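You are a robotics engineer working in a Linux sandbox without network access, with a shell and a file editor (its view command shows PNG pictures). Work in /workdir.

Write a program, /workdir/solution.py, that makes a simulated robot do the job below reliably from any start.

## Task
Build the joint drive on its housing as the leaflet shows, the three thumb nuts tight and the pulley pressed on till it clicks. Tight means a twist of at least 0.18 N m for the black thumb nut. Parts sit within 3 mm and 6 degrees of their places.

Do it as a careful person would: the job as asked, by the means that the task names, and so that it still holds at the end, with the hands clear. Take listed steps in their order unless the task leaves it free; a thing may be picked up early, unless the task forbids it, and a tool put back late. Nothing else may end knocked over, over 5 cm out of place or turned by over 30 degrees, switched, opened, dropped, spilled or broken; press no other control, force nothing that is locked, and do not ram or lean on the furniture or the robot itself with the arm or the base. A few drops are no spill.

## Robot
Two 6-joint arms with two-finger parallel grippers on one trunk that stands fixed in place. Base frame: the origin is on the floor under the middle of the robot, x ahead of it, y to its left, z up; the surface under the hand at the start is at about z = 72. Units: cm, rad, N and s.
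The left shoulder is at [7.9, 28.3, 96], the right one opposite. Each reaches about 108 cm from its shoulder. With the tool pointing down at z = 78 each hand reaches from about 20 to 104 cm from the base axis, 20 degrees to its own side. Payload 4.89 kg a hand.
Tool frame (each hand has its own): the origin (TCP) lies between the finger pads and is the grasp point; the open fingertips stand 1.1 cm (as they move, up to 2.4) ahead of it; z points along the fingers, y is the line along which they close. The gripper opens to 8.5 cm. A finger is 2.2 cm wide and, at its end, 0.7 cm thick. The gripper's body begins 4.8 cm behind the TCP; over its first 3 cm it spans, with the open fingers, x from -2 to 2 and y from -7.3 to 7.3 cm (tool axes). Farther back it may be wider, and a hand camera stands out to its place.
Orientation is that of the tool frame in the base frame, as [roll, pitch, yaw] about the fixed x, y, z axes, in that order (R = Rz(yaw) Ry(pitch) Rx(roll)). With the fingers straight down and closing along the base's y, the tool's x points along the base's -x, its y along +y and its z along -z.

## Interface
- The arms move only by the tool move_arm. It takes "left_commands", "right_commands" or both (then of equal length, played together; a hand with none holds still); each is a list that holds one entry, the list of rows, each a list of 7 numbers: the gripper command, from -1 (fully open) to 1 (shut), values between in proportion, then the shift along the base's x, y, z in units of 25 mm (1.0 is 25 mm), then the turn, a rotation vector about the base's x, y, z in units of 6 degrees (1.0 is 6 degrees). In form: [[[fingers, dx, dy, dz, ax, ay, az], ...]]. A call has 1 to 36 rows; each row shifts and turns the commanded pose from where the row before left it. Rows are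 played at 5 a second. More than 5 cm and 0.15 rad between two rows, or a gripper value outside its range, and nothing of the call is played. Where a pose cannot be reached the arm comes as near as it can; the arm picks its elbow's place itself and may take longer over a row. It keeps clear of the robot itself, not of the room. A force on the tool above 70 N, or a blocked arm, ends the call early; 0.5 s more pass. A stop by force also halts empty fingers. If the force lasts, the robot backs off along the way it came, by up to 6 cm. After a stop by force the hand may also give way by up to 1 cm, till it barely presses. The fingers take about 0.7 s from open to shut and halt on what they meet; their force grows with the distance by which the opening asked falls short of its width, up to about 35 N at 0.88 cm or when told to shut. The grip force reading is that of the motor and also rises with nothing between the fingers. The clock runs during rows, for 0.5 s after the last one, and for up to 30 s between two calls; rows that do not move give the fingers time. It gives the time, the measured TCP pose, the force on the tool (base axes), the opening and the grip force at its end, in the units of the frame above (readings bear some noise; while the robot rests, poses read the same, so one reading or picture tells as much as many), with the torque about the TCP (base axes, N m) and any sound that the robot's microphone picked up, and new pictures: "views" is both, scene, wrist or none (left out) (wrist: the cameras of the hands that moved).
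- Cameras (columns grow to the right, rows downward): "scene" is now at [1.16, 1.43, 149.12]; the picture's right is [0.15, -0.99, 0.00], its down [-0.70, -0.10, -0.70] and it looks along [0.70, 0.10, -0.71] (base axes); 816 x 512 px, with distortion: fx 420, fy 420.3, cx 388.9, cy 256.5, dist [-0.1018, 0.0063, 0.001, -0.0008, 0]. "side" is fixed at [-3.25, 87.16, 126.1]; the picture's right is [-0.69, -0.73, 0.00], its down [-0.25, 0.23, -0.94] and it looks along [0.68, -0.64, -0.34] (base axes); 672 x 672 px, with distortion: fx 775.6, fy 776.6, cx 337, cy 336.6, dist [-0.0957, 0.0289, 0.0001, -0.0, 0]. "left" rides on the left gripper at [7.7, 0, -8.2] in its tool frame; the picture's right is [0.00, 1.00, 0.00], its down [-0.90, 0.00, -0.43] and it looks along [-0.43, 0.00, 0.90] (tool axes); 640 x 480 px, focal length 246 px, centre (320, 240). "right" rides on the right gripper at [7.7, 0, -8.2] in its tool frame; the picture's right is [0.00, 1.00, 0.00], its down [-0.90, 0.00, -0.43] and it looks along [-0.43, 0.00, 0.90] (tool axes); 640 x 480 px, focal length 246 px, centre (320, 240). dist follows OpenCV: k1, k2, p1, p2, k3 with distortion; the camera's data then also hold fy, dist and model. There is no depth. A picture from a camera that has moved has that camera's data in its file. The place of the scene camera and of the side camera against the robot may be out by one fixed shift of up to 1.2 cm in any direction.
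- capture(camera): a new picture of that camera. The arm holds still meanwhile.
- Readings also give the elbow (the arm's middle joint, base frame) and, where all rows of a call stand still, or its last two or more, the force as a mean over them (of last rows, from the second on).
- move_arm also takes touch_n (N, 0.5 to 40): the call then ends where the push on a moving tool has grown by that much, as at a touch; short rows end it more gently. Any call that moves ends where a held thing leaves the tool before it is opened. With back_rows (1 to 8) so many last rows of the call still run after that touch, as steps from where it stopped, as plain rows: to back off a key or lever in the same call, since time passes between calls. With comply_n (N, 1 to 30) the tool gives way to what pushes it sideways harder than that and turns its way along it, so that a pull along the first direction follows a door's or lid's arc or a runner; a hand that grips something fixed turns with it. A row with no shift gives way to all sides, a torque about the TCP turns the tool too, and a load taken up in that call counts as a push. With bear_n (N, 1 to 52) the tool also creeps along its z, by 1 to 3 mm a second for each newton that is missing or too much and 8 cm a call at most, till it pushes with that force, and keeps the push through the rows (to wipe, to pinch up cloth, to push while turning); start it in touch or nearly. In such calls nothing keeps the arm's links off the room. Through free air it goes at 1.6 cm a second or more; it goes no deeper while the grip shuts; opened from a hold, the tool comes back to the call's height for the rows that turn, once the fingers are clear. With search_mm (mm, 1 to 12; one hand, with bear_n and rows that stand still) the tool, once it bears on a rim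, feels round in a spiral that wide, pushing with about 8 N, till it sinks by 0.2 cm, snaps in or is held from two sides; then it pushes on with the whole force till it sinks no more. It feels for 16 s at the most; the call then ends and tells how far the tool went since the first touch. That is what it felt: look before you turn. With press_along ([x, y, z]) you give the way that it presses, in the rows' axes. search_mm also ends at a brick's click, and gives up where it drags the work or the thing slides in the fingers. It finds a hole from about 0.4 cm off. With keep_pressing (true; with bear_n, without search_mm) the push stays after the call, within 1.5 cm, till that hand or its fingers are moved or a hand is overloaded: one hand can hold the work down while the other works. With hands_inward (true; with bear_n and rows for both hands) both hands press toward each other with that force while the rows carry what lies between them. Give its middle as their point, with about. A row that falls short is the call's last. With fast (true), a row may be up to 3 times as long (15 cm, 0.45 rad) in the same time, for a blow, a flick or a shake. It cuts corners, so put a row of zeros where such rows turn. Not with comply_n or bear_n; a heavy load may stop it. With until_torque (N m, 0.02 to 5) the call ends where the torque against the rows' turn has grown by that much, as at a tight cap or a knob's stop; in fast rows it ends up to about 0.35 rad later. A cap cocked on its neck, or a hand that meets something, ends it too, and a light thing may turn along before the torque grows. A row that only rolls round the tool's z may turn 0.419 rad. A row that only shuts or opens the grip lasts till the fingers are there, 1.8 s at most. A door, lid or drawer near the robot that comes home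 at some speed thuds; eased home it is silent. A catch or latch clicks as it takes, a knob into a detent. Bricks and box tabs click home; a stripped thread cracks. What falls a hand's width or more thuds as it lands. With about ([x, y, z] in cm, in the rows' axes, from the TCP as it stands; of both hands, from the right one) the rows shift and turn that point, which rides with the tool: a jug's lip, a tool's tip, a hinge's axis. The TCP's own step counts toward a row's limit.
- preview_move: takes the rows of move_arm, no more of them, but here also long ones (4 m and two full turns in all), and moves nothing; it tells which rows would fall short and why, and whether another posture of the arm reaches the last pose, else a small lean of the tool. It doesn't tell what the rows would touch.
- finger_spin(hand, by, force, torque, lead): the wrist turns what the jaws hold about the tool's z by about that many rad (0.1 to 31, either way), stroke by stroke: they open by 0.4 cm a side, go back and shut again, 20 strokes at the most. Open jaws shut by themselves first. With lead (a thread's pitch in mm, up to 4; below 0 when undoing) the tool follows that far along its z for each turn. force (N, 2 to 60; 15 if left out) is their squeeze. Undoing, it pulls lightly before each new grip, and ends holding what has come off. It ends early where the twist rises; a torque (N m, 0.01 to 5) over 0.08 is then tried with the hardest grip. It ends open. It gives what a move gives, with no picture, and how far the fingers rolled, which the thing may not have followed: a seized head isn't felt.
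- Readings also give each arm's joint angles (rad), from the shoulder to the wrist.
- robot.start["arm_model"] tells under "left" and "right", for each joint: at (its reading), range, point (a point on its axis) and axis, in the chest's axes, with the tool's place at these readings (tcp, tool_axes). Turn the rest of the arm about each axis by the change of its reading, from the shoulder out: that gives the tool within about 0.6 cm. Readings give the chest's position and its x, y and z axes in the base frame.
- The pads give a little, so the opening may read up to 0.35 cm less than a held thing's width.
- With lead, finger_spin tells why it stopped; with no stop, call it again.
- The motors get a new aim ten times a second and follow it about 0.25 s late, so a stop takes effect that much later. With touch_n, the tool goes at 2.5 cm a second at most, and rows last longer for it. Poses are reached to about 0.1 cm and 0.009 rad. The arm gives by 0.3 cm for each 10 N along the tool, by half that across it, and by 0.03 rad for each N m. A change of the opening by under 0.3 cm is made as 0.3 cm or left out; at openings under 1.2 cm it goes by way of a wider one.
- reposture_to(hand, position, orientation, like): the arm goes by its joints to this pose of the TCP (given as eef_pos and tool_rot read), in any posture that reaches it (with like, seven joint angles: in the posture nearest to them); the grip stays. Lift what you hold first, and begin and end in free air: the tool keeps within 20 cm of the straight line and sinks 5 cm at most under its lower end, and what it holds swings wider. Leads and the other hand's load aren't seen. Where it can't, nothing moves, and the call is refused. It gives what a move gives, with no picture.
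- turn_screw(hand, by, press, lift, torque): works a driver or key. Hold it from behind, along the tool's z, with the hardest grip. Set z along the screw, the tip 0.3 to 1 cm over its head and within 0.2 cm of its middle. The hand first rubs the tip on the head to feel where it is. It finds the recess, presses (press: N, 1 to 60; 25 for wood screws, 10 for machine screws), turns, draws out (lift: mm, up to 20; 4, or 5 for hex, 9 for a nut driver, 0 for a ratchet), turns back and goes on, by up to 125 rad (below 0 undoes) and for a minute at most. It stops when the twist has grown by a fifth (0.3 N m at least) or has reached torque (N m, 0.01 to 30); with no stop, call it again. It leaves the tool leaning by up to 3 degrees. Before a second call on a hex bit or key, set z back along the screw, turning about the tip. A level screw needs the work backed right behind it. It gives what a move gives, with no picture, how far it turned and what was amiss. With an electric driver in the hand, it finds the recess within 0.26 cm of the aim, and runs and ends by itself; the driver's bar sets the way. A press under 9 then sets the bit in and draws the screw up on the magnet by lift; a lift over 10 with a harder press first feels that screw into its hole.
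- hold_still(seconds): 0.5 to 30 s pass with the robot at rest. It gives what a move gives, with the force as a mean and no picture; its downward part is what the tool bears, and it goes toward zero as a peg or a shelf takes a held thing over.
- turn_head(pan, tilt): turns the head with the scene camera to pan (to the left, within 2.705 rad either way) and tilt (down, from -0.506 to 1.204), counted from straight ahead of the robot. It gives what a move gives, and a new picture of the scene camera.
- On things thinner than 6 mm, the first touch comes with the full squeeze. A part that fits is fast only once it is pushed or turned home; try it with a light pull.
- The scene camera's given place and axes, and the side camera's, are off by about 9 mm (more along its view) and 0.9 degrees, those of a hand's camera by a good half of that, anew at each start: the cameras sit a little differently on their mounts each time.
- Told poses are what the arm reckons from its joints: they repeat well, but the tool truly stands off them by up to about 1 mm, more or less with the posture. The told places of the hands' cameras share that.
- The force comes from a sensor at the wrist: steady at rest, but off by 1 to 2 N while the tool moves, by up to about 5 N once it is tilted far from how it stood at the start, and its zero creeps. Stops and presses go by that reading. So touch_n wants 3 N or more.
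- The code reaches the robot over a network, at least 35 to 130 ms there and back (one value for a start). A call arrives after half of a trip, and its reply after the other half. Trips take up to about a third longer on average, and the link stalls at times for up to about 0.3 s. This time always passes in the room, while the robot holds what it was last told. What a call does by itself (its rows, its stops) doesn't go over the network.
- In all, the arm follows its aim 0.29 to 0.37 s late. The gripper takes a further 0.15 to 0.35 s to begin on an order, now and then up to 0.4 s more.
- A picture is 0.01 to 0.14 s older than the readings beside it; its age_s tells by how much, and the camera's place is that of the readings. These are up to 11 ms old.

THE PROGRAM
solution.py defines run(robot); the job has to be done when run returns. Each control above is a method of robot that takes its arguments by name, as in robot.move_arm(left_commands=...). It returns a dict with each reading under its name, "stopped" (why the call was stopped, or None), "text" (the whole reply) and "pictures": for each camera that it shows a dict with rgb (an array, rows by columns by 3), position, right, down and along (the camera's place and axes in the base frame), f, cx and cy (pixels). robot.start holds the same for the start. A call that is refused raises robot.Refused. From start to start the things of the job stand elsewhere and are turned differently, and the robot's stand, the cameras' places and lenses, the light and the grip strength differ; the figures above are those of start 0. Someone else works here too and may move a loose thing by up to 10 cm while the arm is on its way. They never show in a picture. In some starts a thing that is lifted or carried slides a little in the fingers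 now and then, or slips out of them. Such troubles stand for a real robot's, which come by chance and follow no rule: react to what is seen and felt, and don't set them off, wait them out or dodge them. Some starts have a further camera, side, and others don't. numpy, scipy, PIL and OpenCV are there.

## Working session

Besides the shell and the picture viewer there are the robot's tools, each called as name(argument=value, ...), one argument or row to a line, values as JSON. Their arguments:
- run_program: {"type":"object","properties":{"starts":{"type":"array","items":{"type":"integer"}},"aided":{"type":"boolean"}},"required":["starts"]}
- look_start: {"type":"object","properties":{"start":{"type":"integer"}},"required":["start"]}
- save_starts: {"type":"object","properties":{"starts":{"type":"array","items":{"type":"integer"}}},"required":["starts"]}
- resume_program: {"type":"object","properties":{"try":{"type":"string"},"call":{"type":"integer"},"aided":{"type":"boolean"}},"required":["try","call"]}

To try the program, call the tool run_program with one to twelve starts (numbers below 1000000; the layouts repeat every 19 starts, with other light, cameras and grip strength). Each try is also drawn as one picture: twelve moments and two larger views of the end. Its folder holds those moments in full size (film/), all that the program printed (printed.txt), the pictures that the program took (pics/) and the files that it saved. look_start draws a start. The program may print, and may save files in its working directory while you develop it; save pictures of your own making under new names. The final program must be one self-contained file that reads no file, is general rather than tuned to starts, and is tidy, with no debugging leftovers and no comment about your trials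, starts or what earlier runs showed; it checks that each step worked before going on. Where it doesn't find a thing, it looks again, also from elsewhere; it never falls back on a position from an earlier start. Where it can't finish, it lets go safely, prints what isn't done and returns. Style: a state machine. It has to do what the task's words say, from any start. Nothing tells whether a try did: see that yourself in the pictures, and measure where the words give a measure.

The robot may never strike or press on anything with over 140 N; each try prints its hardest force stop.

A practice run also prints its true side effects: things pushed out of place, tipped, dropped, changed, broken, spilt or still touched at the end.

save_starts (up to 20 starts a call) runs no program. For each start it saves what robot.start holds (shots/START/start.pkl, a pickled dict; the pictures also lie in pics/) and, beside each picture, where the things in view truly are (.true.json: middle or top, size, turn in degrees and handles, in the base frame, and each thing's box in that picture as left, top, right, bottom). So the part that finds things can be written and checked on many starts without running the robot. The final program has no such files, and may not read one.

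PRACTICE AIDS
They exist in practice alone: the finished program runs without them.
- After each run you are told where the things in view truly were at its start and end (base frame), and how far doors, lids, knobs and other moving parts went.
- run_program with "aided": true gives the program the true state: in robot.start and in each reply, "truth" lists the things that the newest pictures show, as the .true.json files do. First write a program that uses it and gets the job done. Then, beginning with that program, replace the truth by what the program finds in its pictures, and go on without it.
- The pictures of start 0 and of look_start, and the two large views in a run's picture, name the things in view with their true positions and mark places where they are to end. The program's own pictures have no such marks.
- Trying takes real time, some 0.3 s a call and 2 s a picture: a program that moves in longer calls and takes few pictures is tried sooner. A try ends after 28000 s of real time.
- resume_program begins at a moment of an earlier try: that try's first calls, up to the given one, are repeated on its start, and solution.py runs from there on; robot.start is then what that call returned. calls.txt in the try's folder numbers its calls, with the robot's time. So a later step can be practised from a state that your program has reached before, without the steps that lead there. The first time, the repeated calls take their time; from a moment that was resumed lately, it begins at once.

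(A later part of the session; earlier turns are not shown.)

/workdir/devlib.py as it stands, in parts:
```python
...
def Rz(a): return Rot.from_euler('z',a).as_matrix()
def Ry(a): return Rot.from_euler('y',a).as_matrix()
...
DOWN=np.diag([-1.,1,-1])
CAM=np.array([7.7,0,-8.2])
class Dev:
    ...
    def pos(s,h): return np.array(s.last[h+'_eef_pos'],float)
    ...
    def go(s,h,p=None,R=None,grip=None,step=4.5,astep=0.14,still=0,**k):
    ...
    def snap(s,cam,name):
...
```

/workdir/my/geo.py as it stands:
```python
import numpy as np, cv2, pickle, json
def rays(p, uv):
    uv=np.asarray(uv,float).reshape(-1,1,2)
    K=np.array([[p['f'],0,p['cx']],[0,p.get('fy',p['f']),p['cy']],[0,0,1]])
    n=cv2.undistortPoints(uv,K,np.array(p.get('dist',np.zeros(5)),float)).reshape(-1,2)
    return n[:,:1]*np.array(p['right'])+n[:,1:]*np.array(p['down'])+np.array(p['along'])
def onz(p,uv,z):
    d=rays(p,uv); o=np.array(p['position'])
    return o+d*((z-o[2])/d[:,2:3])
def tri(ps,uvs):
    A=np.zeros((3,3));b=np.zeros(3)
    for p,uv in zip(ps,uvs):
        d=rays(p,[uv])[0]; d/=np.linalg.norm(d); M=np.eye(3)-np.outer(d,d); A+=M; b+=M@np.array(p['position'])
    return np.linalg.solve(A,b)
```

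View /workdir/my/leafrow0.png

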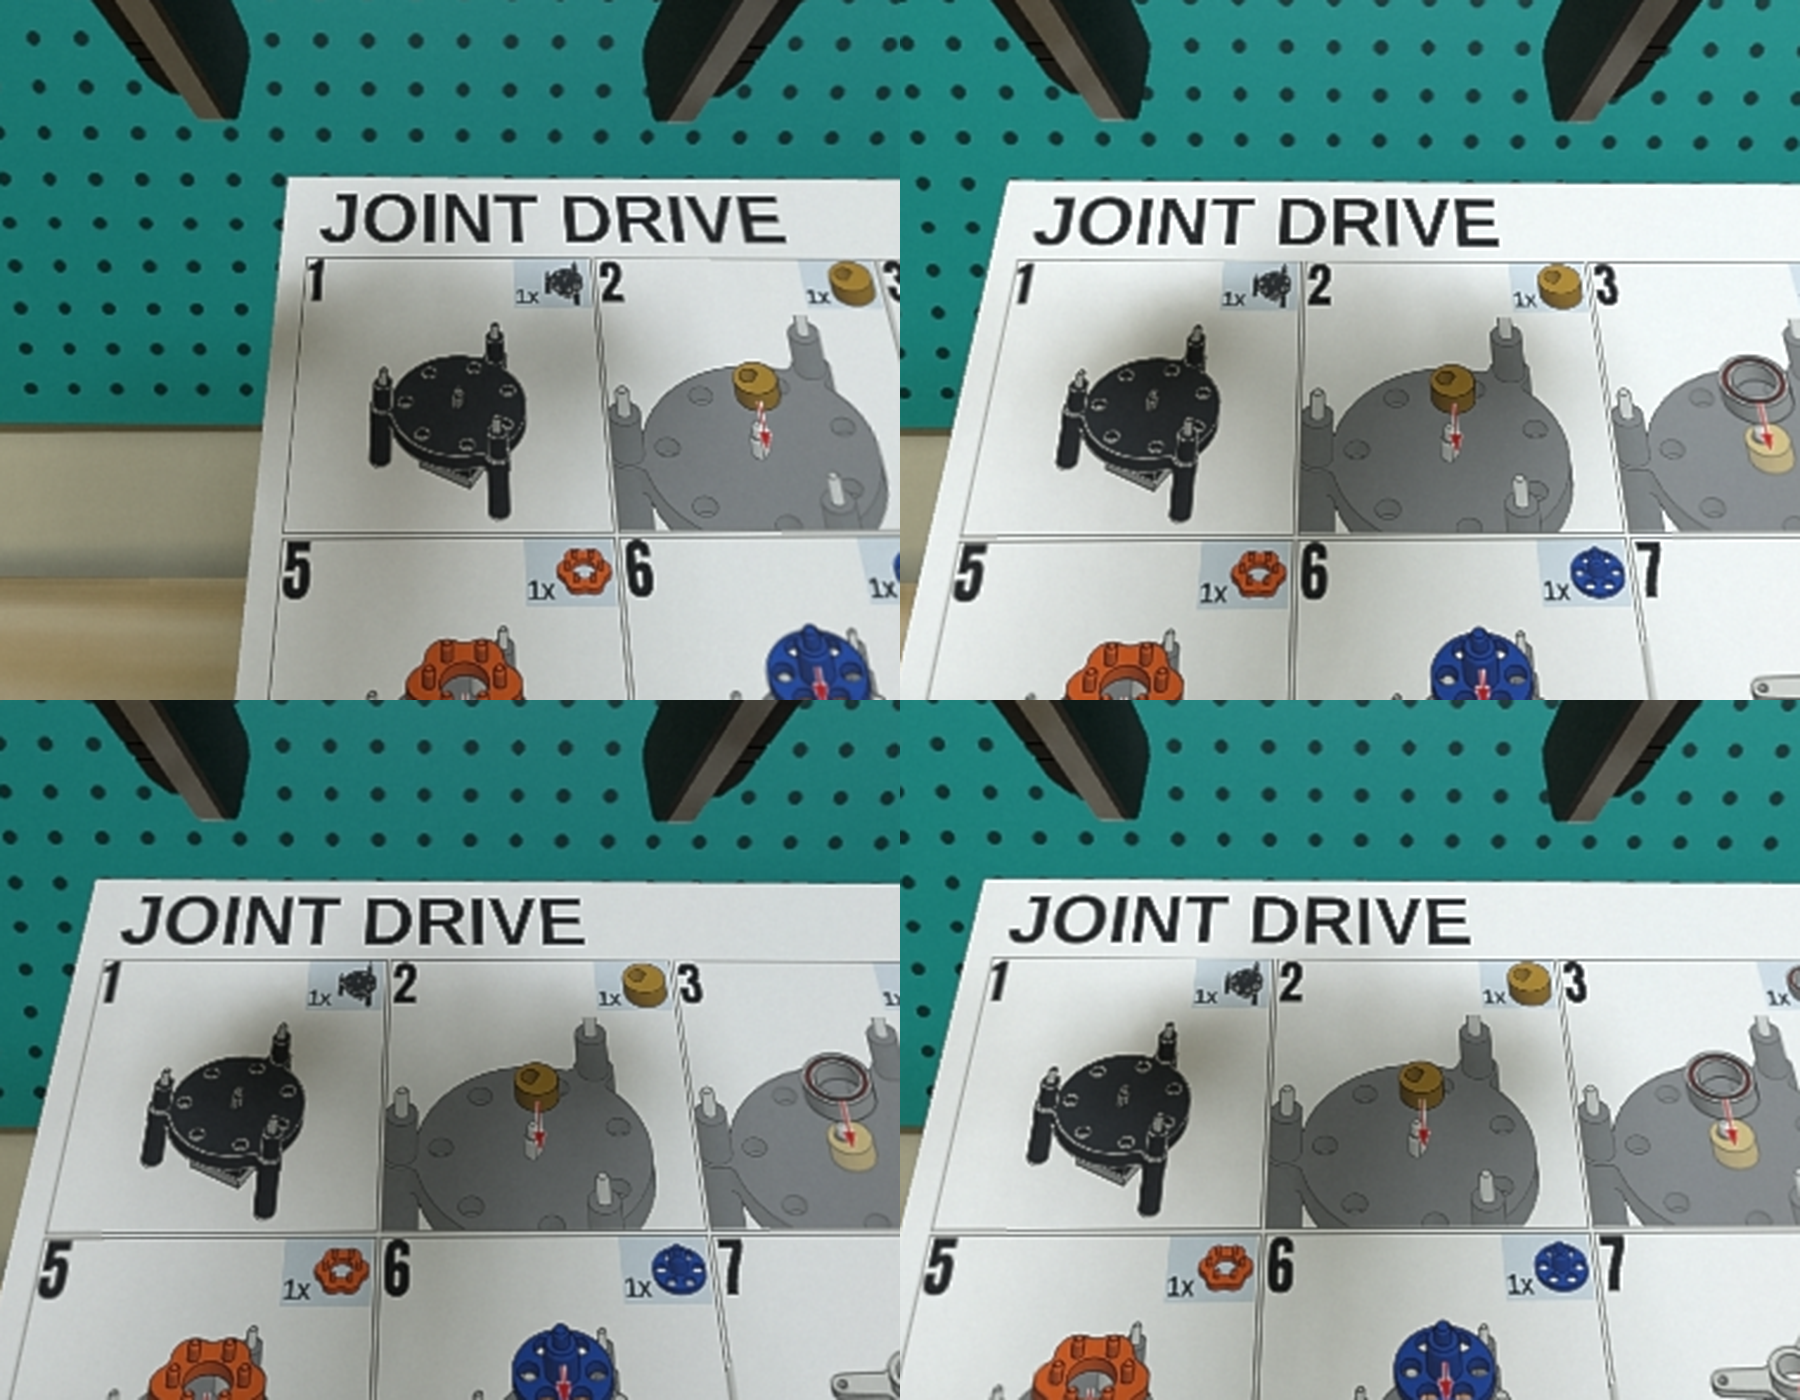

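View /workdir/my/leafrow1.png

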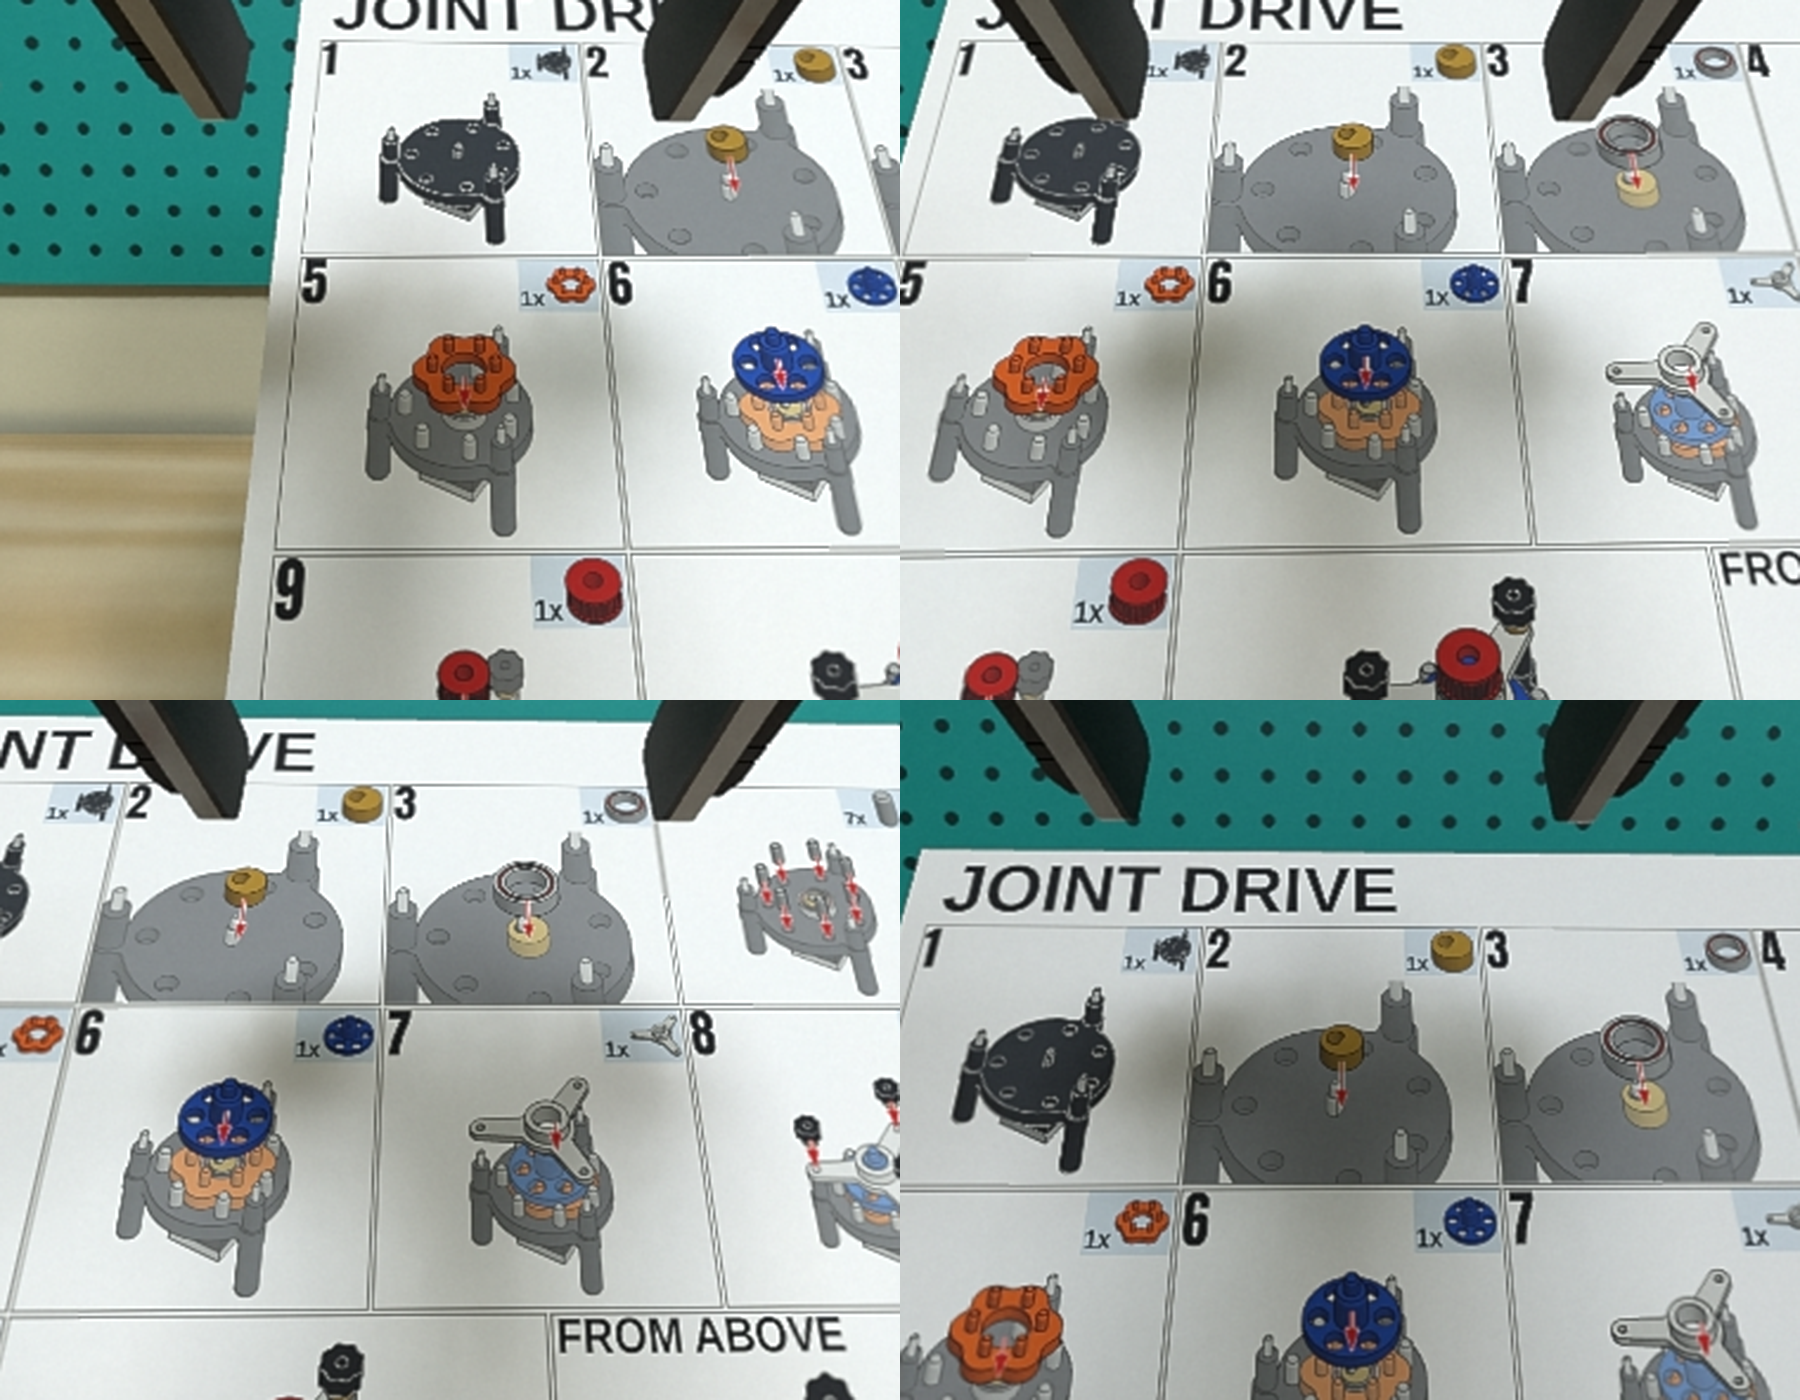

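View /workdir/my/leafrow2.png

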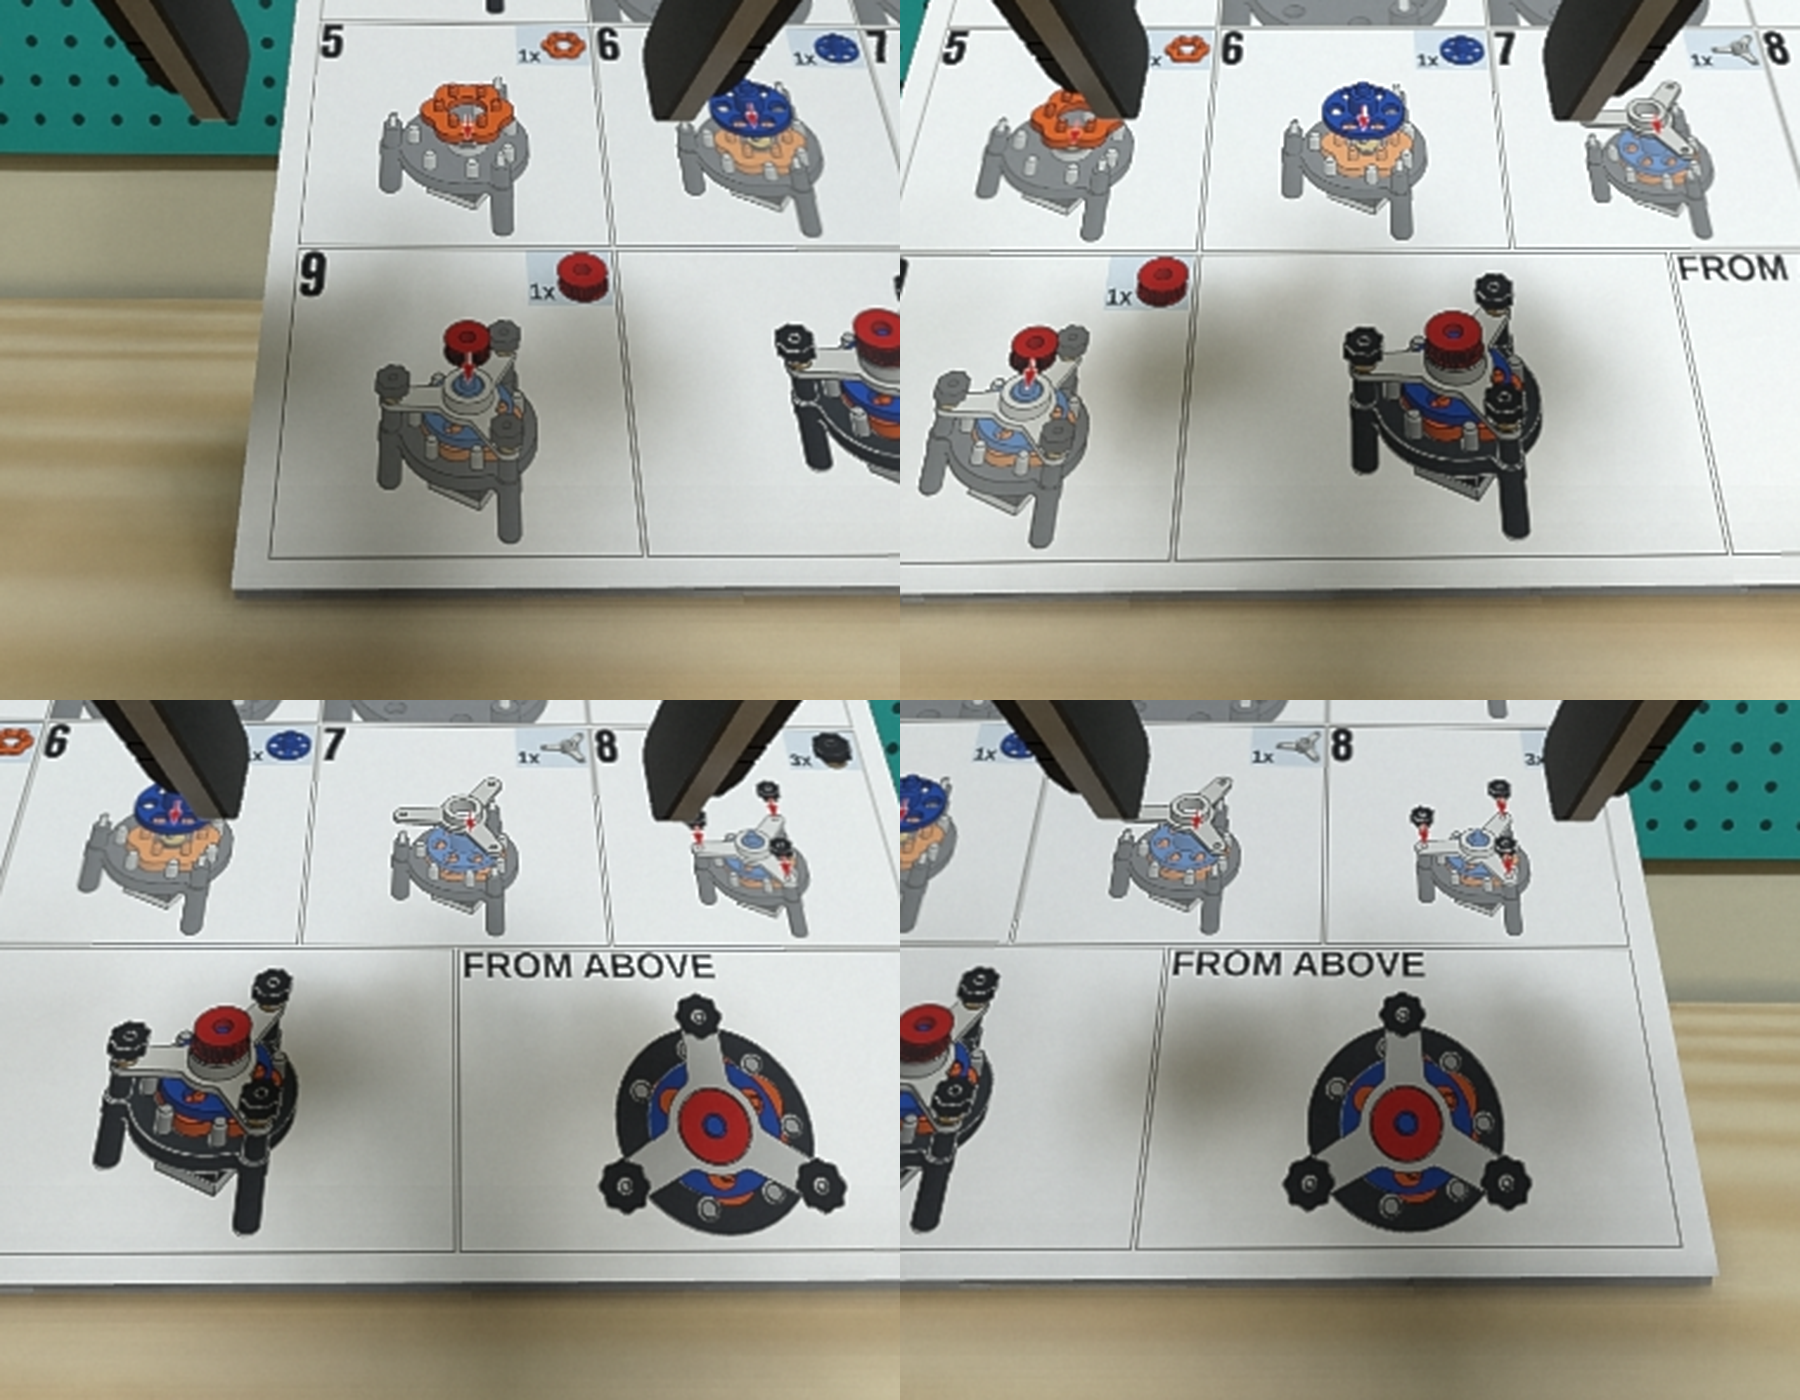

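```bash
cd /workdir; cat > solution.py <<'EOF'
import sys; sys.path.insert(0,'/workdir')
from devlib import *
def run(robot):
    D=Dev(robot)
    def look(h,name,t,yaw,dist,tilt=0,elev=0):
        # camera at dist from t, direction elev from vertical; tool tilted by tilt
        R=Rz(math.radians(yaw))@Ry(-math.radians(tilt))@DOWN
        dirn=Rz(math.radians(yaw))@Ry(-math.radians(elev))@np.array([0,0,-1.])
        cam=np.array(t)-dirn*dist
        p=cam-R@CAM
        cur=D.pos(h)
        z=max(86,p[2],cur[2])
        D.go(h,[cur[0],cur[1],z]); D.go(h,[p[0],p[1],z],R)
        o=D.go(h,p,R,still=2)
        print(name,p.round(2),o[h+'_eef_pos'],o[h+'_tool_rot'],o[h+'_joint angles'],[l for l in o['text'].split('\n') if 'reach' in l or 'allow' in l])
        D.snap(h,name)
    H=[80.3,8.4,77]
    for yaw in (0,-90,90): 
        look('left',f'h_top{yaw}',H,yaw,15.5)
        look('left',f'h_obl{yaw}',H,yaw,18,0,30)
    look('left','h_side',H,0,17,45,65)
    look('left','h_side2',H,-60,17,45,65)
    look('left','cam_top',[93.2,16.6,73],0,10.5)
    look('left','cam_obl',[93.2,16.6,73],-90,14,0,30)
    look('left','cover_top',[92.3,33,73],0,12)
    look('left','cover_side',[92.3,33,73],0,16,40,60)
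    look('left','pin_top',[68.6,18.7,74],0,11)
    look('left','pin_side',[68.6,18.7,73],0,15,45,65)
    look('left','rack',[72,28,73],0,13)
    D.go('left',[65,40,100],DOWN)
    for n,t in dict(bear=[70.6,-30.3,73],disc=[80.4,-9.9,73],flange=[94.7,-20.3,74],nut=[76.6,-17.1,74],pulley=[95,-3,73.6]).items():
        look('right',n+'_top',t,0,12.5)
        look('right',n+'_side',t,0,17,45,65)
    D.go('right',[65,-30,100],DOWN)
EOF
```

```text
(no output)
```

run_program(
  starts=[0],
  aided=true,
)

```text
start 0: the program ran to its end; ended at 128 s after 102 calls; force stops 0; side effects: none; picture: runs/003_start0/film.png
truly, at the start (base frame, cm): drive housing middle [80.3, 8.4, 76.6], turned 123.0 degrees; brass cam middle [93.2, 16.6, 72.5], turned 74.0 degrees; ball bearing middle [70.6, -30.3, 72.5], turned -66.0 degrees; orange lobed disc middle [80.4, -9.9, 73.1], turned 87.0 degrees; steel pin middle [97.7, 10.6, 73.2], turned 93.0 degrees; steel pin middle [68.6, 18.7, 73.2], turned 86.0 degrees; steel pin middle [63.3, 7.7, 73.2], turned -54.0 degrees; steel pin middle [69.6, 36.2, 73.2], turned 62.0 degrees; steel pin middle [67.8, 40.1, 73.2], turned -109.0 degrees; steel pin middle [89.6, 20.0, 73.2], turned 152.0 degrees; steel pin middle [93.5, 13.3, 73.2], turned 73.0 degrees; blue output flange middle [94.7, -20.3, 74.1], turned 49.0 degrees; white cover middle [92.3, 33.0, 72.9], turned -118.0 degrees; black thumb nut middle [92.0, 6.8, 73.0], turned -7.0 degrees; black thumb nut middle [76.6, -17.1, 73.0], turned 0.0 degrees; black thumb nut middle [71.8, -4.7, 73.0], turned -33.0 degrees
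truly, at the end (base frame, cm): drive housing middle [80.3, 8.4, 76.6], turned 123.0 degrees; brass cam middle [93.2, 16.6, 72.5], turned 74.0 degrees; ball bearing middle [70.6, -30.3, 72.5], turned -66.0 degrees; orange lobed disc middle [80.4, -9.9, 73.1], turned 87.0 degrees; steel pin middle [97.7, 10.6, 73.2], turned 93.0 degrees; steel pin middle [68.6, 18.7, 73.2], turned 86.0 degrees; steel pin middle [63.3, 7.7, 73.2], turned -54.0 degrees; steel pin middle [69.6, 36.2, 73.2], turned 62.0 degrees; steel pin middle [67.8, 40.1, 73.2], turned -109.0 degrees; steel pin middle [89.6, 20.0, 73.2], turned 152.0 degrees; steel pin middle [93.5, 13.3, 73.2], turned 73.0 degrees; blue output flange middle [94.7, -20.3, 74.1], turned 49.0 degrees; white cover middle [92.3, 33.0, 72.9], turned -118.0 degrees; black thumb nut middle [92.0, 6.8, 73.0], turned -7.0 degrees; black thumb nut middle [76.6, -17.1, 73.0], turned 0.0 degrees; black thumb nut middle [71.8, -4.7, 73.0], turned -33.0 degrees
, 2.103, 3.641, 1.733, 0.159] ["left joints allow a turn about the tool's z of: [3.142, -2.793]"]
rack [79.7 28.  77.8] [79.65, 28.01, 77.71] [-3.138, 0.002, -3.14] [0.007, 0.838, 0.0, 1.344, 2.185, 1.567, 0.009] ["left joints allow a turn about the tool's z of: [2.967, -2.967]"]
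bear_top [ 78.3 -30.3  77.3] [78.25, -30.33, 77.23] [3.142, 0.0, 3.142] [-0.024, 0.812, 0.0, 1.414, 2.225, 1.571, -0.024] ["right joints allow a turn about the tool's z of: [2.967, -2.967]"]
bear_side [ 66.44 -30.3   79.83] [66.39, -30.26, 79.8] [3.136, 0.791, 3.138] [-0.04, 0.712, 0.0, 2.227, 3.73, 1.539, -0.026] ["right joints allow a turn about the tool's z of: [2.967, -2.967]"]
disc_top [88.1 -9.9 77.3] [88.19, -10.0, 77.36] [3.136, -0.004, 3.141] [0.216, 1.185, 0.0, 0.653, 1.838, 1.564, 0.218] ["right joints allow a turn about the tool's z of: [2.793, -3.142]"]
disc_side [76.24 -9.9  79.83] [76.31, -9.87, 79.8] [-3.14, 0.791, -3.137] [0.326, 0.876, 0.0, 1.709, 3.349, 1.799, 0.23] ["right joints allow a turn about the tool's z of: [2.793, -3.142]"]
flange_top [102.4 -20.3  78.3] [97.88, -18.65, 85.77] [-3.136, 0.136, -3.142] [0.112, 1.401, 0.0, 0.033, 1.571, 1.592, 0.112] ['right hand out of reach, approached as far as the arm can: row 1 (row 1: joint 3 at its end (1 is at the shoulder); short by 2.8 cm and 0.052 rad)', "right joints allow a turn about the tool's z of: [2.793, -3.142]"]
flange_side [ 90.54 -20.3   80.83] [90.54, -20.3, 80.87] [3.136, 0.789, 3.141] [0.119, 0.988, 0.0, 1.396, 3.171, 1.651, 0.086] ["right joints allow a turn about the tool's z of: [2.967, -3.142]"]
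nut_top [ 84.3 -17.1  78.3] [84.29, -17.12, 78.26] [3.138, 0.0, -3.14] [0.143, 0.991, 0.0, 1.023, 2.016, 1.567, 0.141] ["right joints allow a turn about the tool's z of: [2.793, -3.142]"]
nut_side [ 72.44 -17.1   80.83] [72.47, -17.1, 80.82] [-3.14, 0.78, -3.141] [0.223, 0.771, 0.0, 1.925, 3.463, 1.73, 0.161] ["right joints allow a turn about the tool's z of: [2.793, -3.142]"]
pulley_top [102.7  -3.   77.9] [95.22, -6.47, 85.86] [-3.142, 0.201, 3.136] [0.251, 1.389, 0.0, 0.079, 1.662, 1.621, 0.253] ['right hand out of reach, approached as far as the arm can: row 1 (row 1: joint 3 at its end (1 is at the shoulder); short by 3.7 cm and 0.07 rad)', "right joints allow a turn about the tool's z of: [2.793, -3.142]"]
pulley_side [90.84 -3.   80.43] [90.86, -3.01, 80.43] [3.136, 0.787, 3.135] [0.351, 1.127, 0.0, 1.089, 2.974, 1.817, 0.257] ["right joints allow a turn about the tool's z of: [2.793, -3.316]"]
```

```bash
cd /workdir; cat >> my/geo.py <<'EOF'
def proj(p,X):
    X=np.asarray(X,float).reshape(-1,3)-np.array(p['position'])
    z=X@np.array(p['along']); x=X@np.array(p['right'])/z; y=X@np.array(p['down'])/z
    if 'dist' in p:
        k1,k2,p1,p2,k3=p['dist']; r2=x*x+y*y; g=1+k1*r2+k2*r2**2+k3*r2**3
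        x,y=x*g+2*p1*x*y+p2*(r2+2*x*x), y*g+p1*(r2+2*y*y)+2*p2*x*y
    return np.c_[p['cx']+p['f']*x,p['cy']+p.get('fy',p['f'])*y]
def load(f): return pickle.load(open(f,'rb'))
def ortho(p,c,z,half,res=0.02):
    n=int(2*half/res); g=(np.arange(n)-(n-1)/2)*res
    Y,X=np.meshgrid(c[1]-g,c[0]-g)
    uv=proj(p,np.c_[X.ravel(),Y.ravel(),np.full(n*n,z)]).astype(np.float32).reshape(n,n,2)
    return cv2.remap(p['rgb'],uv[...,0],uv[...,1],cv2.INTER_CUBIC)
def crop(p,t,half,size,flip=True):
    u,v=proj(p,t)[0]
    im=cv2.getRectSubPix(p['rgb'],(2*half,2*half),(float(u),float(v)))
    im=cv2.resize(im,(size,size),interpolation=cv2.INTER_CUBIC)
    return im[::-1,::-1] if flip else im
def sheet(ims,cols,f):
    from PIL import Image
    h=max(i.shape[0] for i in ims); w=max(i.shape[1] for i in ims)
    rows=-(-len(ims)//cols); W=np.zeros((rows*h,cols*w,3),np.uint8)
    for k,i in enumerate(ims):
        if i.ndim==2: i=np.dstack([i]*3)
        W[k//cols*h:k//cols*h+i.shape[0],k%cols*w:k%cols*w+i.shape[1]]=i
    Image.fromarray(W).save(f)
def gam(im,g=0.6): return (255*(im/255.)**g).astype(np.uint8)
EOF
python3 -c "
import sys; sys.path.insert(0,'my')
from geo import *
R='runs/003_start0/'
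H=[80.3,8.4,77]
sheet([gam(crop(load(R+n+'.pkl'),H,130,640)) for n in ['h_top0','h_obl0','h_side','h_side2']],2,'my/a.png')
"
```

```text
(no output)
```

View /workdir/my/a.png

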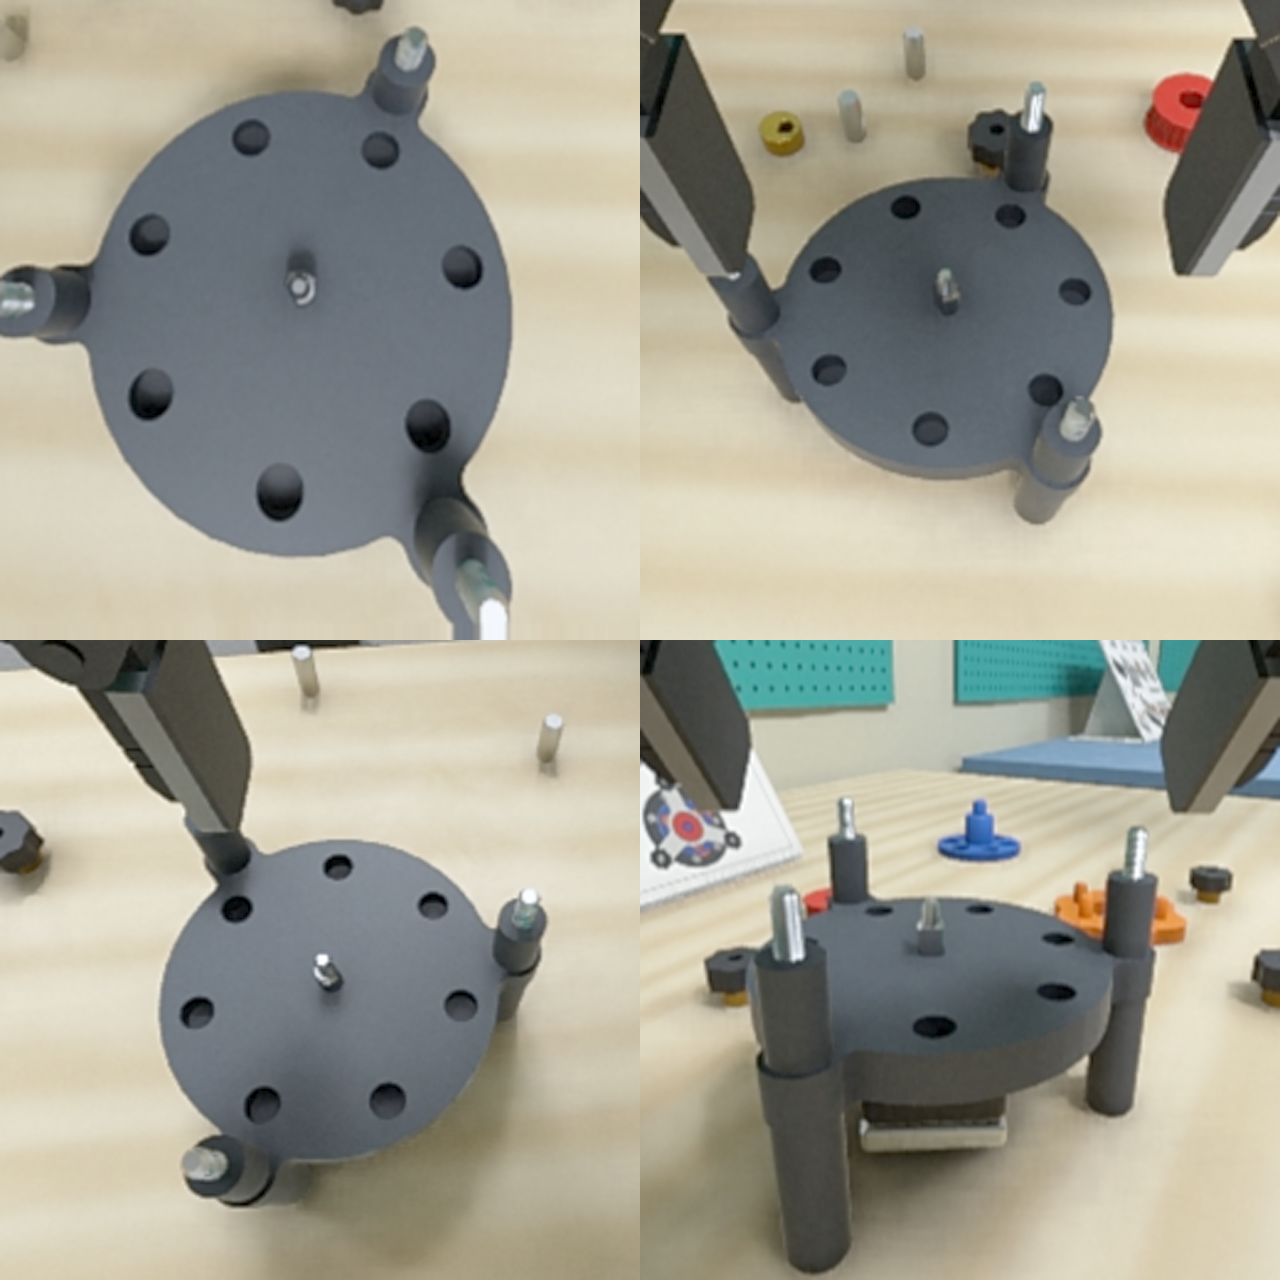

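```bash
cd /workdir; head -14 runs/003_start0/printed.txt | cut -c1-220; python3 -c "
import sys; sys.path.insert(0,'my')
from geo import *
R='runs/003_start0/'
L=[('cam_top',[93.2,16.6,72.6],45),('cam_obl',[93.2,16.6,72.6],35),('bear_top',[70.6,-30.3,73],55),('bear_side',[70.6,-30.3,72.5],40),
('disc_top',[80.4,-9.9,73],110),('disc_side',[80.4,-9.9,73],70),('flange_top',[94.7,-20.3,73],60),('flange_side',[94.7,-20.3,74],70),
('cover_top',[92.3,33,72.5],150),('cover_side',[92.3,33,72.5],110),('nut_top',[76.6,-17.1,74],50),('nut_side',[76.6,-17.1,73],35),
('pin_top',[68.6,18.7,74],30),('pin_side',[68.6,18.7,73.2],35),('pulley_top',[93,-3,73.6],50),('pulley_side',[93,-3,73],55)]
sheet([gam(crop(load(R+n+'.pkl'),t,h,380),0.8) for n,t,h in L],4,'my/a.png')
"
```

```text
h_top0 [88.   8.4 84.3] [87.95, 8.43, 84.36] [-3.141, -0.002, -3.142] [0.237, 1.145, 0.0, 0.555, 1.698, 1.571, 0.237] ["left joints allow a turn about the tool's z of: [3.142, -2.793]"]
h_obl0 [79.    8.4  84.39] [78.99, 8.38, 84.35] [-3.141, 0.0, -3.142] [0.264, 0.881, 0.0, 1.066, 1.948, 1.571, 0.264] ["left joints allow a turn about the tool's z of: [3.316, -2.793]"]
h_top-90 [80.3  0.7 84.3] [80.27, 0.69, 84.36] [3.141, 0.005, 1.573] [0.347, 1.009, 0.0, 0.822, 1.833, 1.566, -1.22] ["left joints allow a turn about the tool's z of: [1.745, -4.189]"]
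h_obl-90 [80.3   9.7  84.39] [80.25, 9.77, 84.46] [3.142, -0.002, 1.564] [0.244, 0.897, 0.0, 1.037, 1.932, 1.573, -1.333] ["left joints allow a turn about the tool's z of: [1.571, -4.363]"]
h_top90 [80.3 16.1 84.3] [80.19, 13.02, 85.95] [-3.133, 0.003, -0.127] [0.206, 0.852, 0.0, 1.08, 1.927, 1.58, -3.063] ['left hand out of reach, approached as far as the arm can: row 1 (row 1: joint 6 at its end (1 is at 
h_obl90 [80.3   7.1  84.39] [80.22, 12.82, 86.05] [-3.133, 0.003, -0.127] [0.208, 0.853, 0.0, 1.075, 1.923, 1.58, -3.061] ['left hand out of reach, approached as far as the arm can: row 1 (row 1: joint 6 at its end (1 is
h_side [76.14  8.4  83.83] [80.05, 12.49, 86.02] [-3.115, 0.0, -0.136] [0.218, 0.853, 0.0, 1.075, 1.927, 1.597, -3.06] ['left hand out of reach, approached as far as the arm can: row 1 (row 1: joint 6 at its end (1 is at
h_side2 [78.22 12.01 83.83] [78.24, 12.13, 83.79] [-3.141, 0.78, 2.091] [0.026, 0.778, 0.0, 1.658, 2.911, 0.927, -0.862] ["left joints allow a turn about the tool's z of: [2.094, -3.84]"]
cam_top [100.9  16.6  75.3] [97.19, 15.94, 85.12] [-3.089, 0.124, 2.993] [0.122, 1.395, 0.0, 0.065, 1.581, 1.515, -0.026] ['left hand out of reach, approached as far as the arm can: row 1 (row 1: joint 3 at its end (1 is
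cam_obl [93.2  15.9  76.92] [93.18, 15.9, 76.93] [3.141, -0.004, 1.572] [0.143, 1.323, 0.0, 0.384, 1.705, 1.573, -1.426] ["left joints allow a turn about the tool's z of: [1.571, -4.363]"]
cover_top [100.   33.   76.8] [96.73, 25.68, 83.14] [3.135, 0.01, 2.465] [0.031, 1.424, 0.0, 0.019, 1.456, 1.571, -0.646] ['left hand out of reach, approached as far as the arm can: row 3 (row 3: joint 3 at its end (1 is
cover_side [89.61 33.   79.67] [89.59, 32.93, 79.62] [3.14, 0.7, 3.133] [-0.065, 0.93, 0.0, 1.503, 3.131, 1.525, -0.056] ["left joints allow a turn about the tool's z of: [2.967, -2.967]"]
pin_top [76.3 18.7 76.8] [76.34, 18.78, 76.75] [-3.137, -0.002, 3.141] [0.134, 0.836, 0.0, 1.379, 2.213, 1.566, 0.136] ["left joints allow a turn about the tool's z of: [3.142, -2.793]"]
pin_side [66.25 18.7  78.99] [66.29, 18.72, 78.95] [3.137, 0.789, -3.14] [0.222, 0.763, 0.0, 2.103, 3.641, 1.733, 0.159] ["left joints allow a turn about the tool's z of: [3.142, -2.793]"]
```

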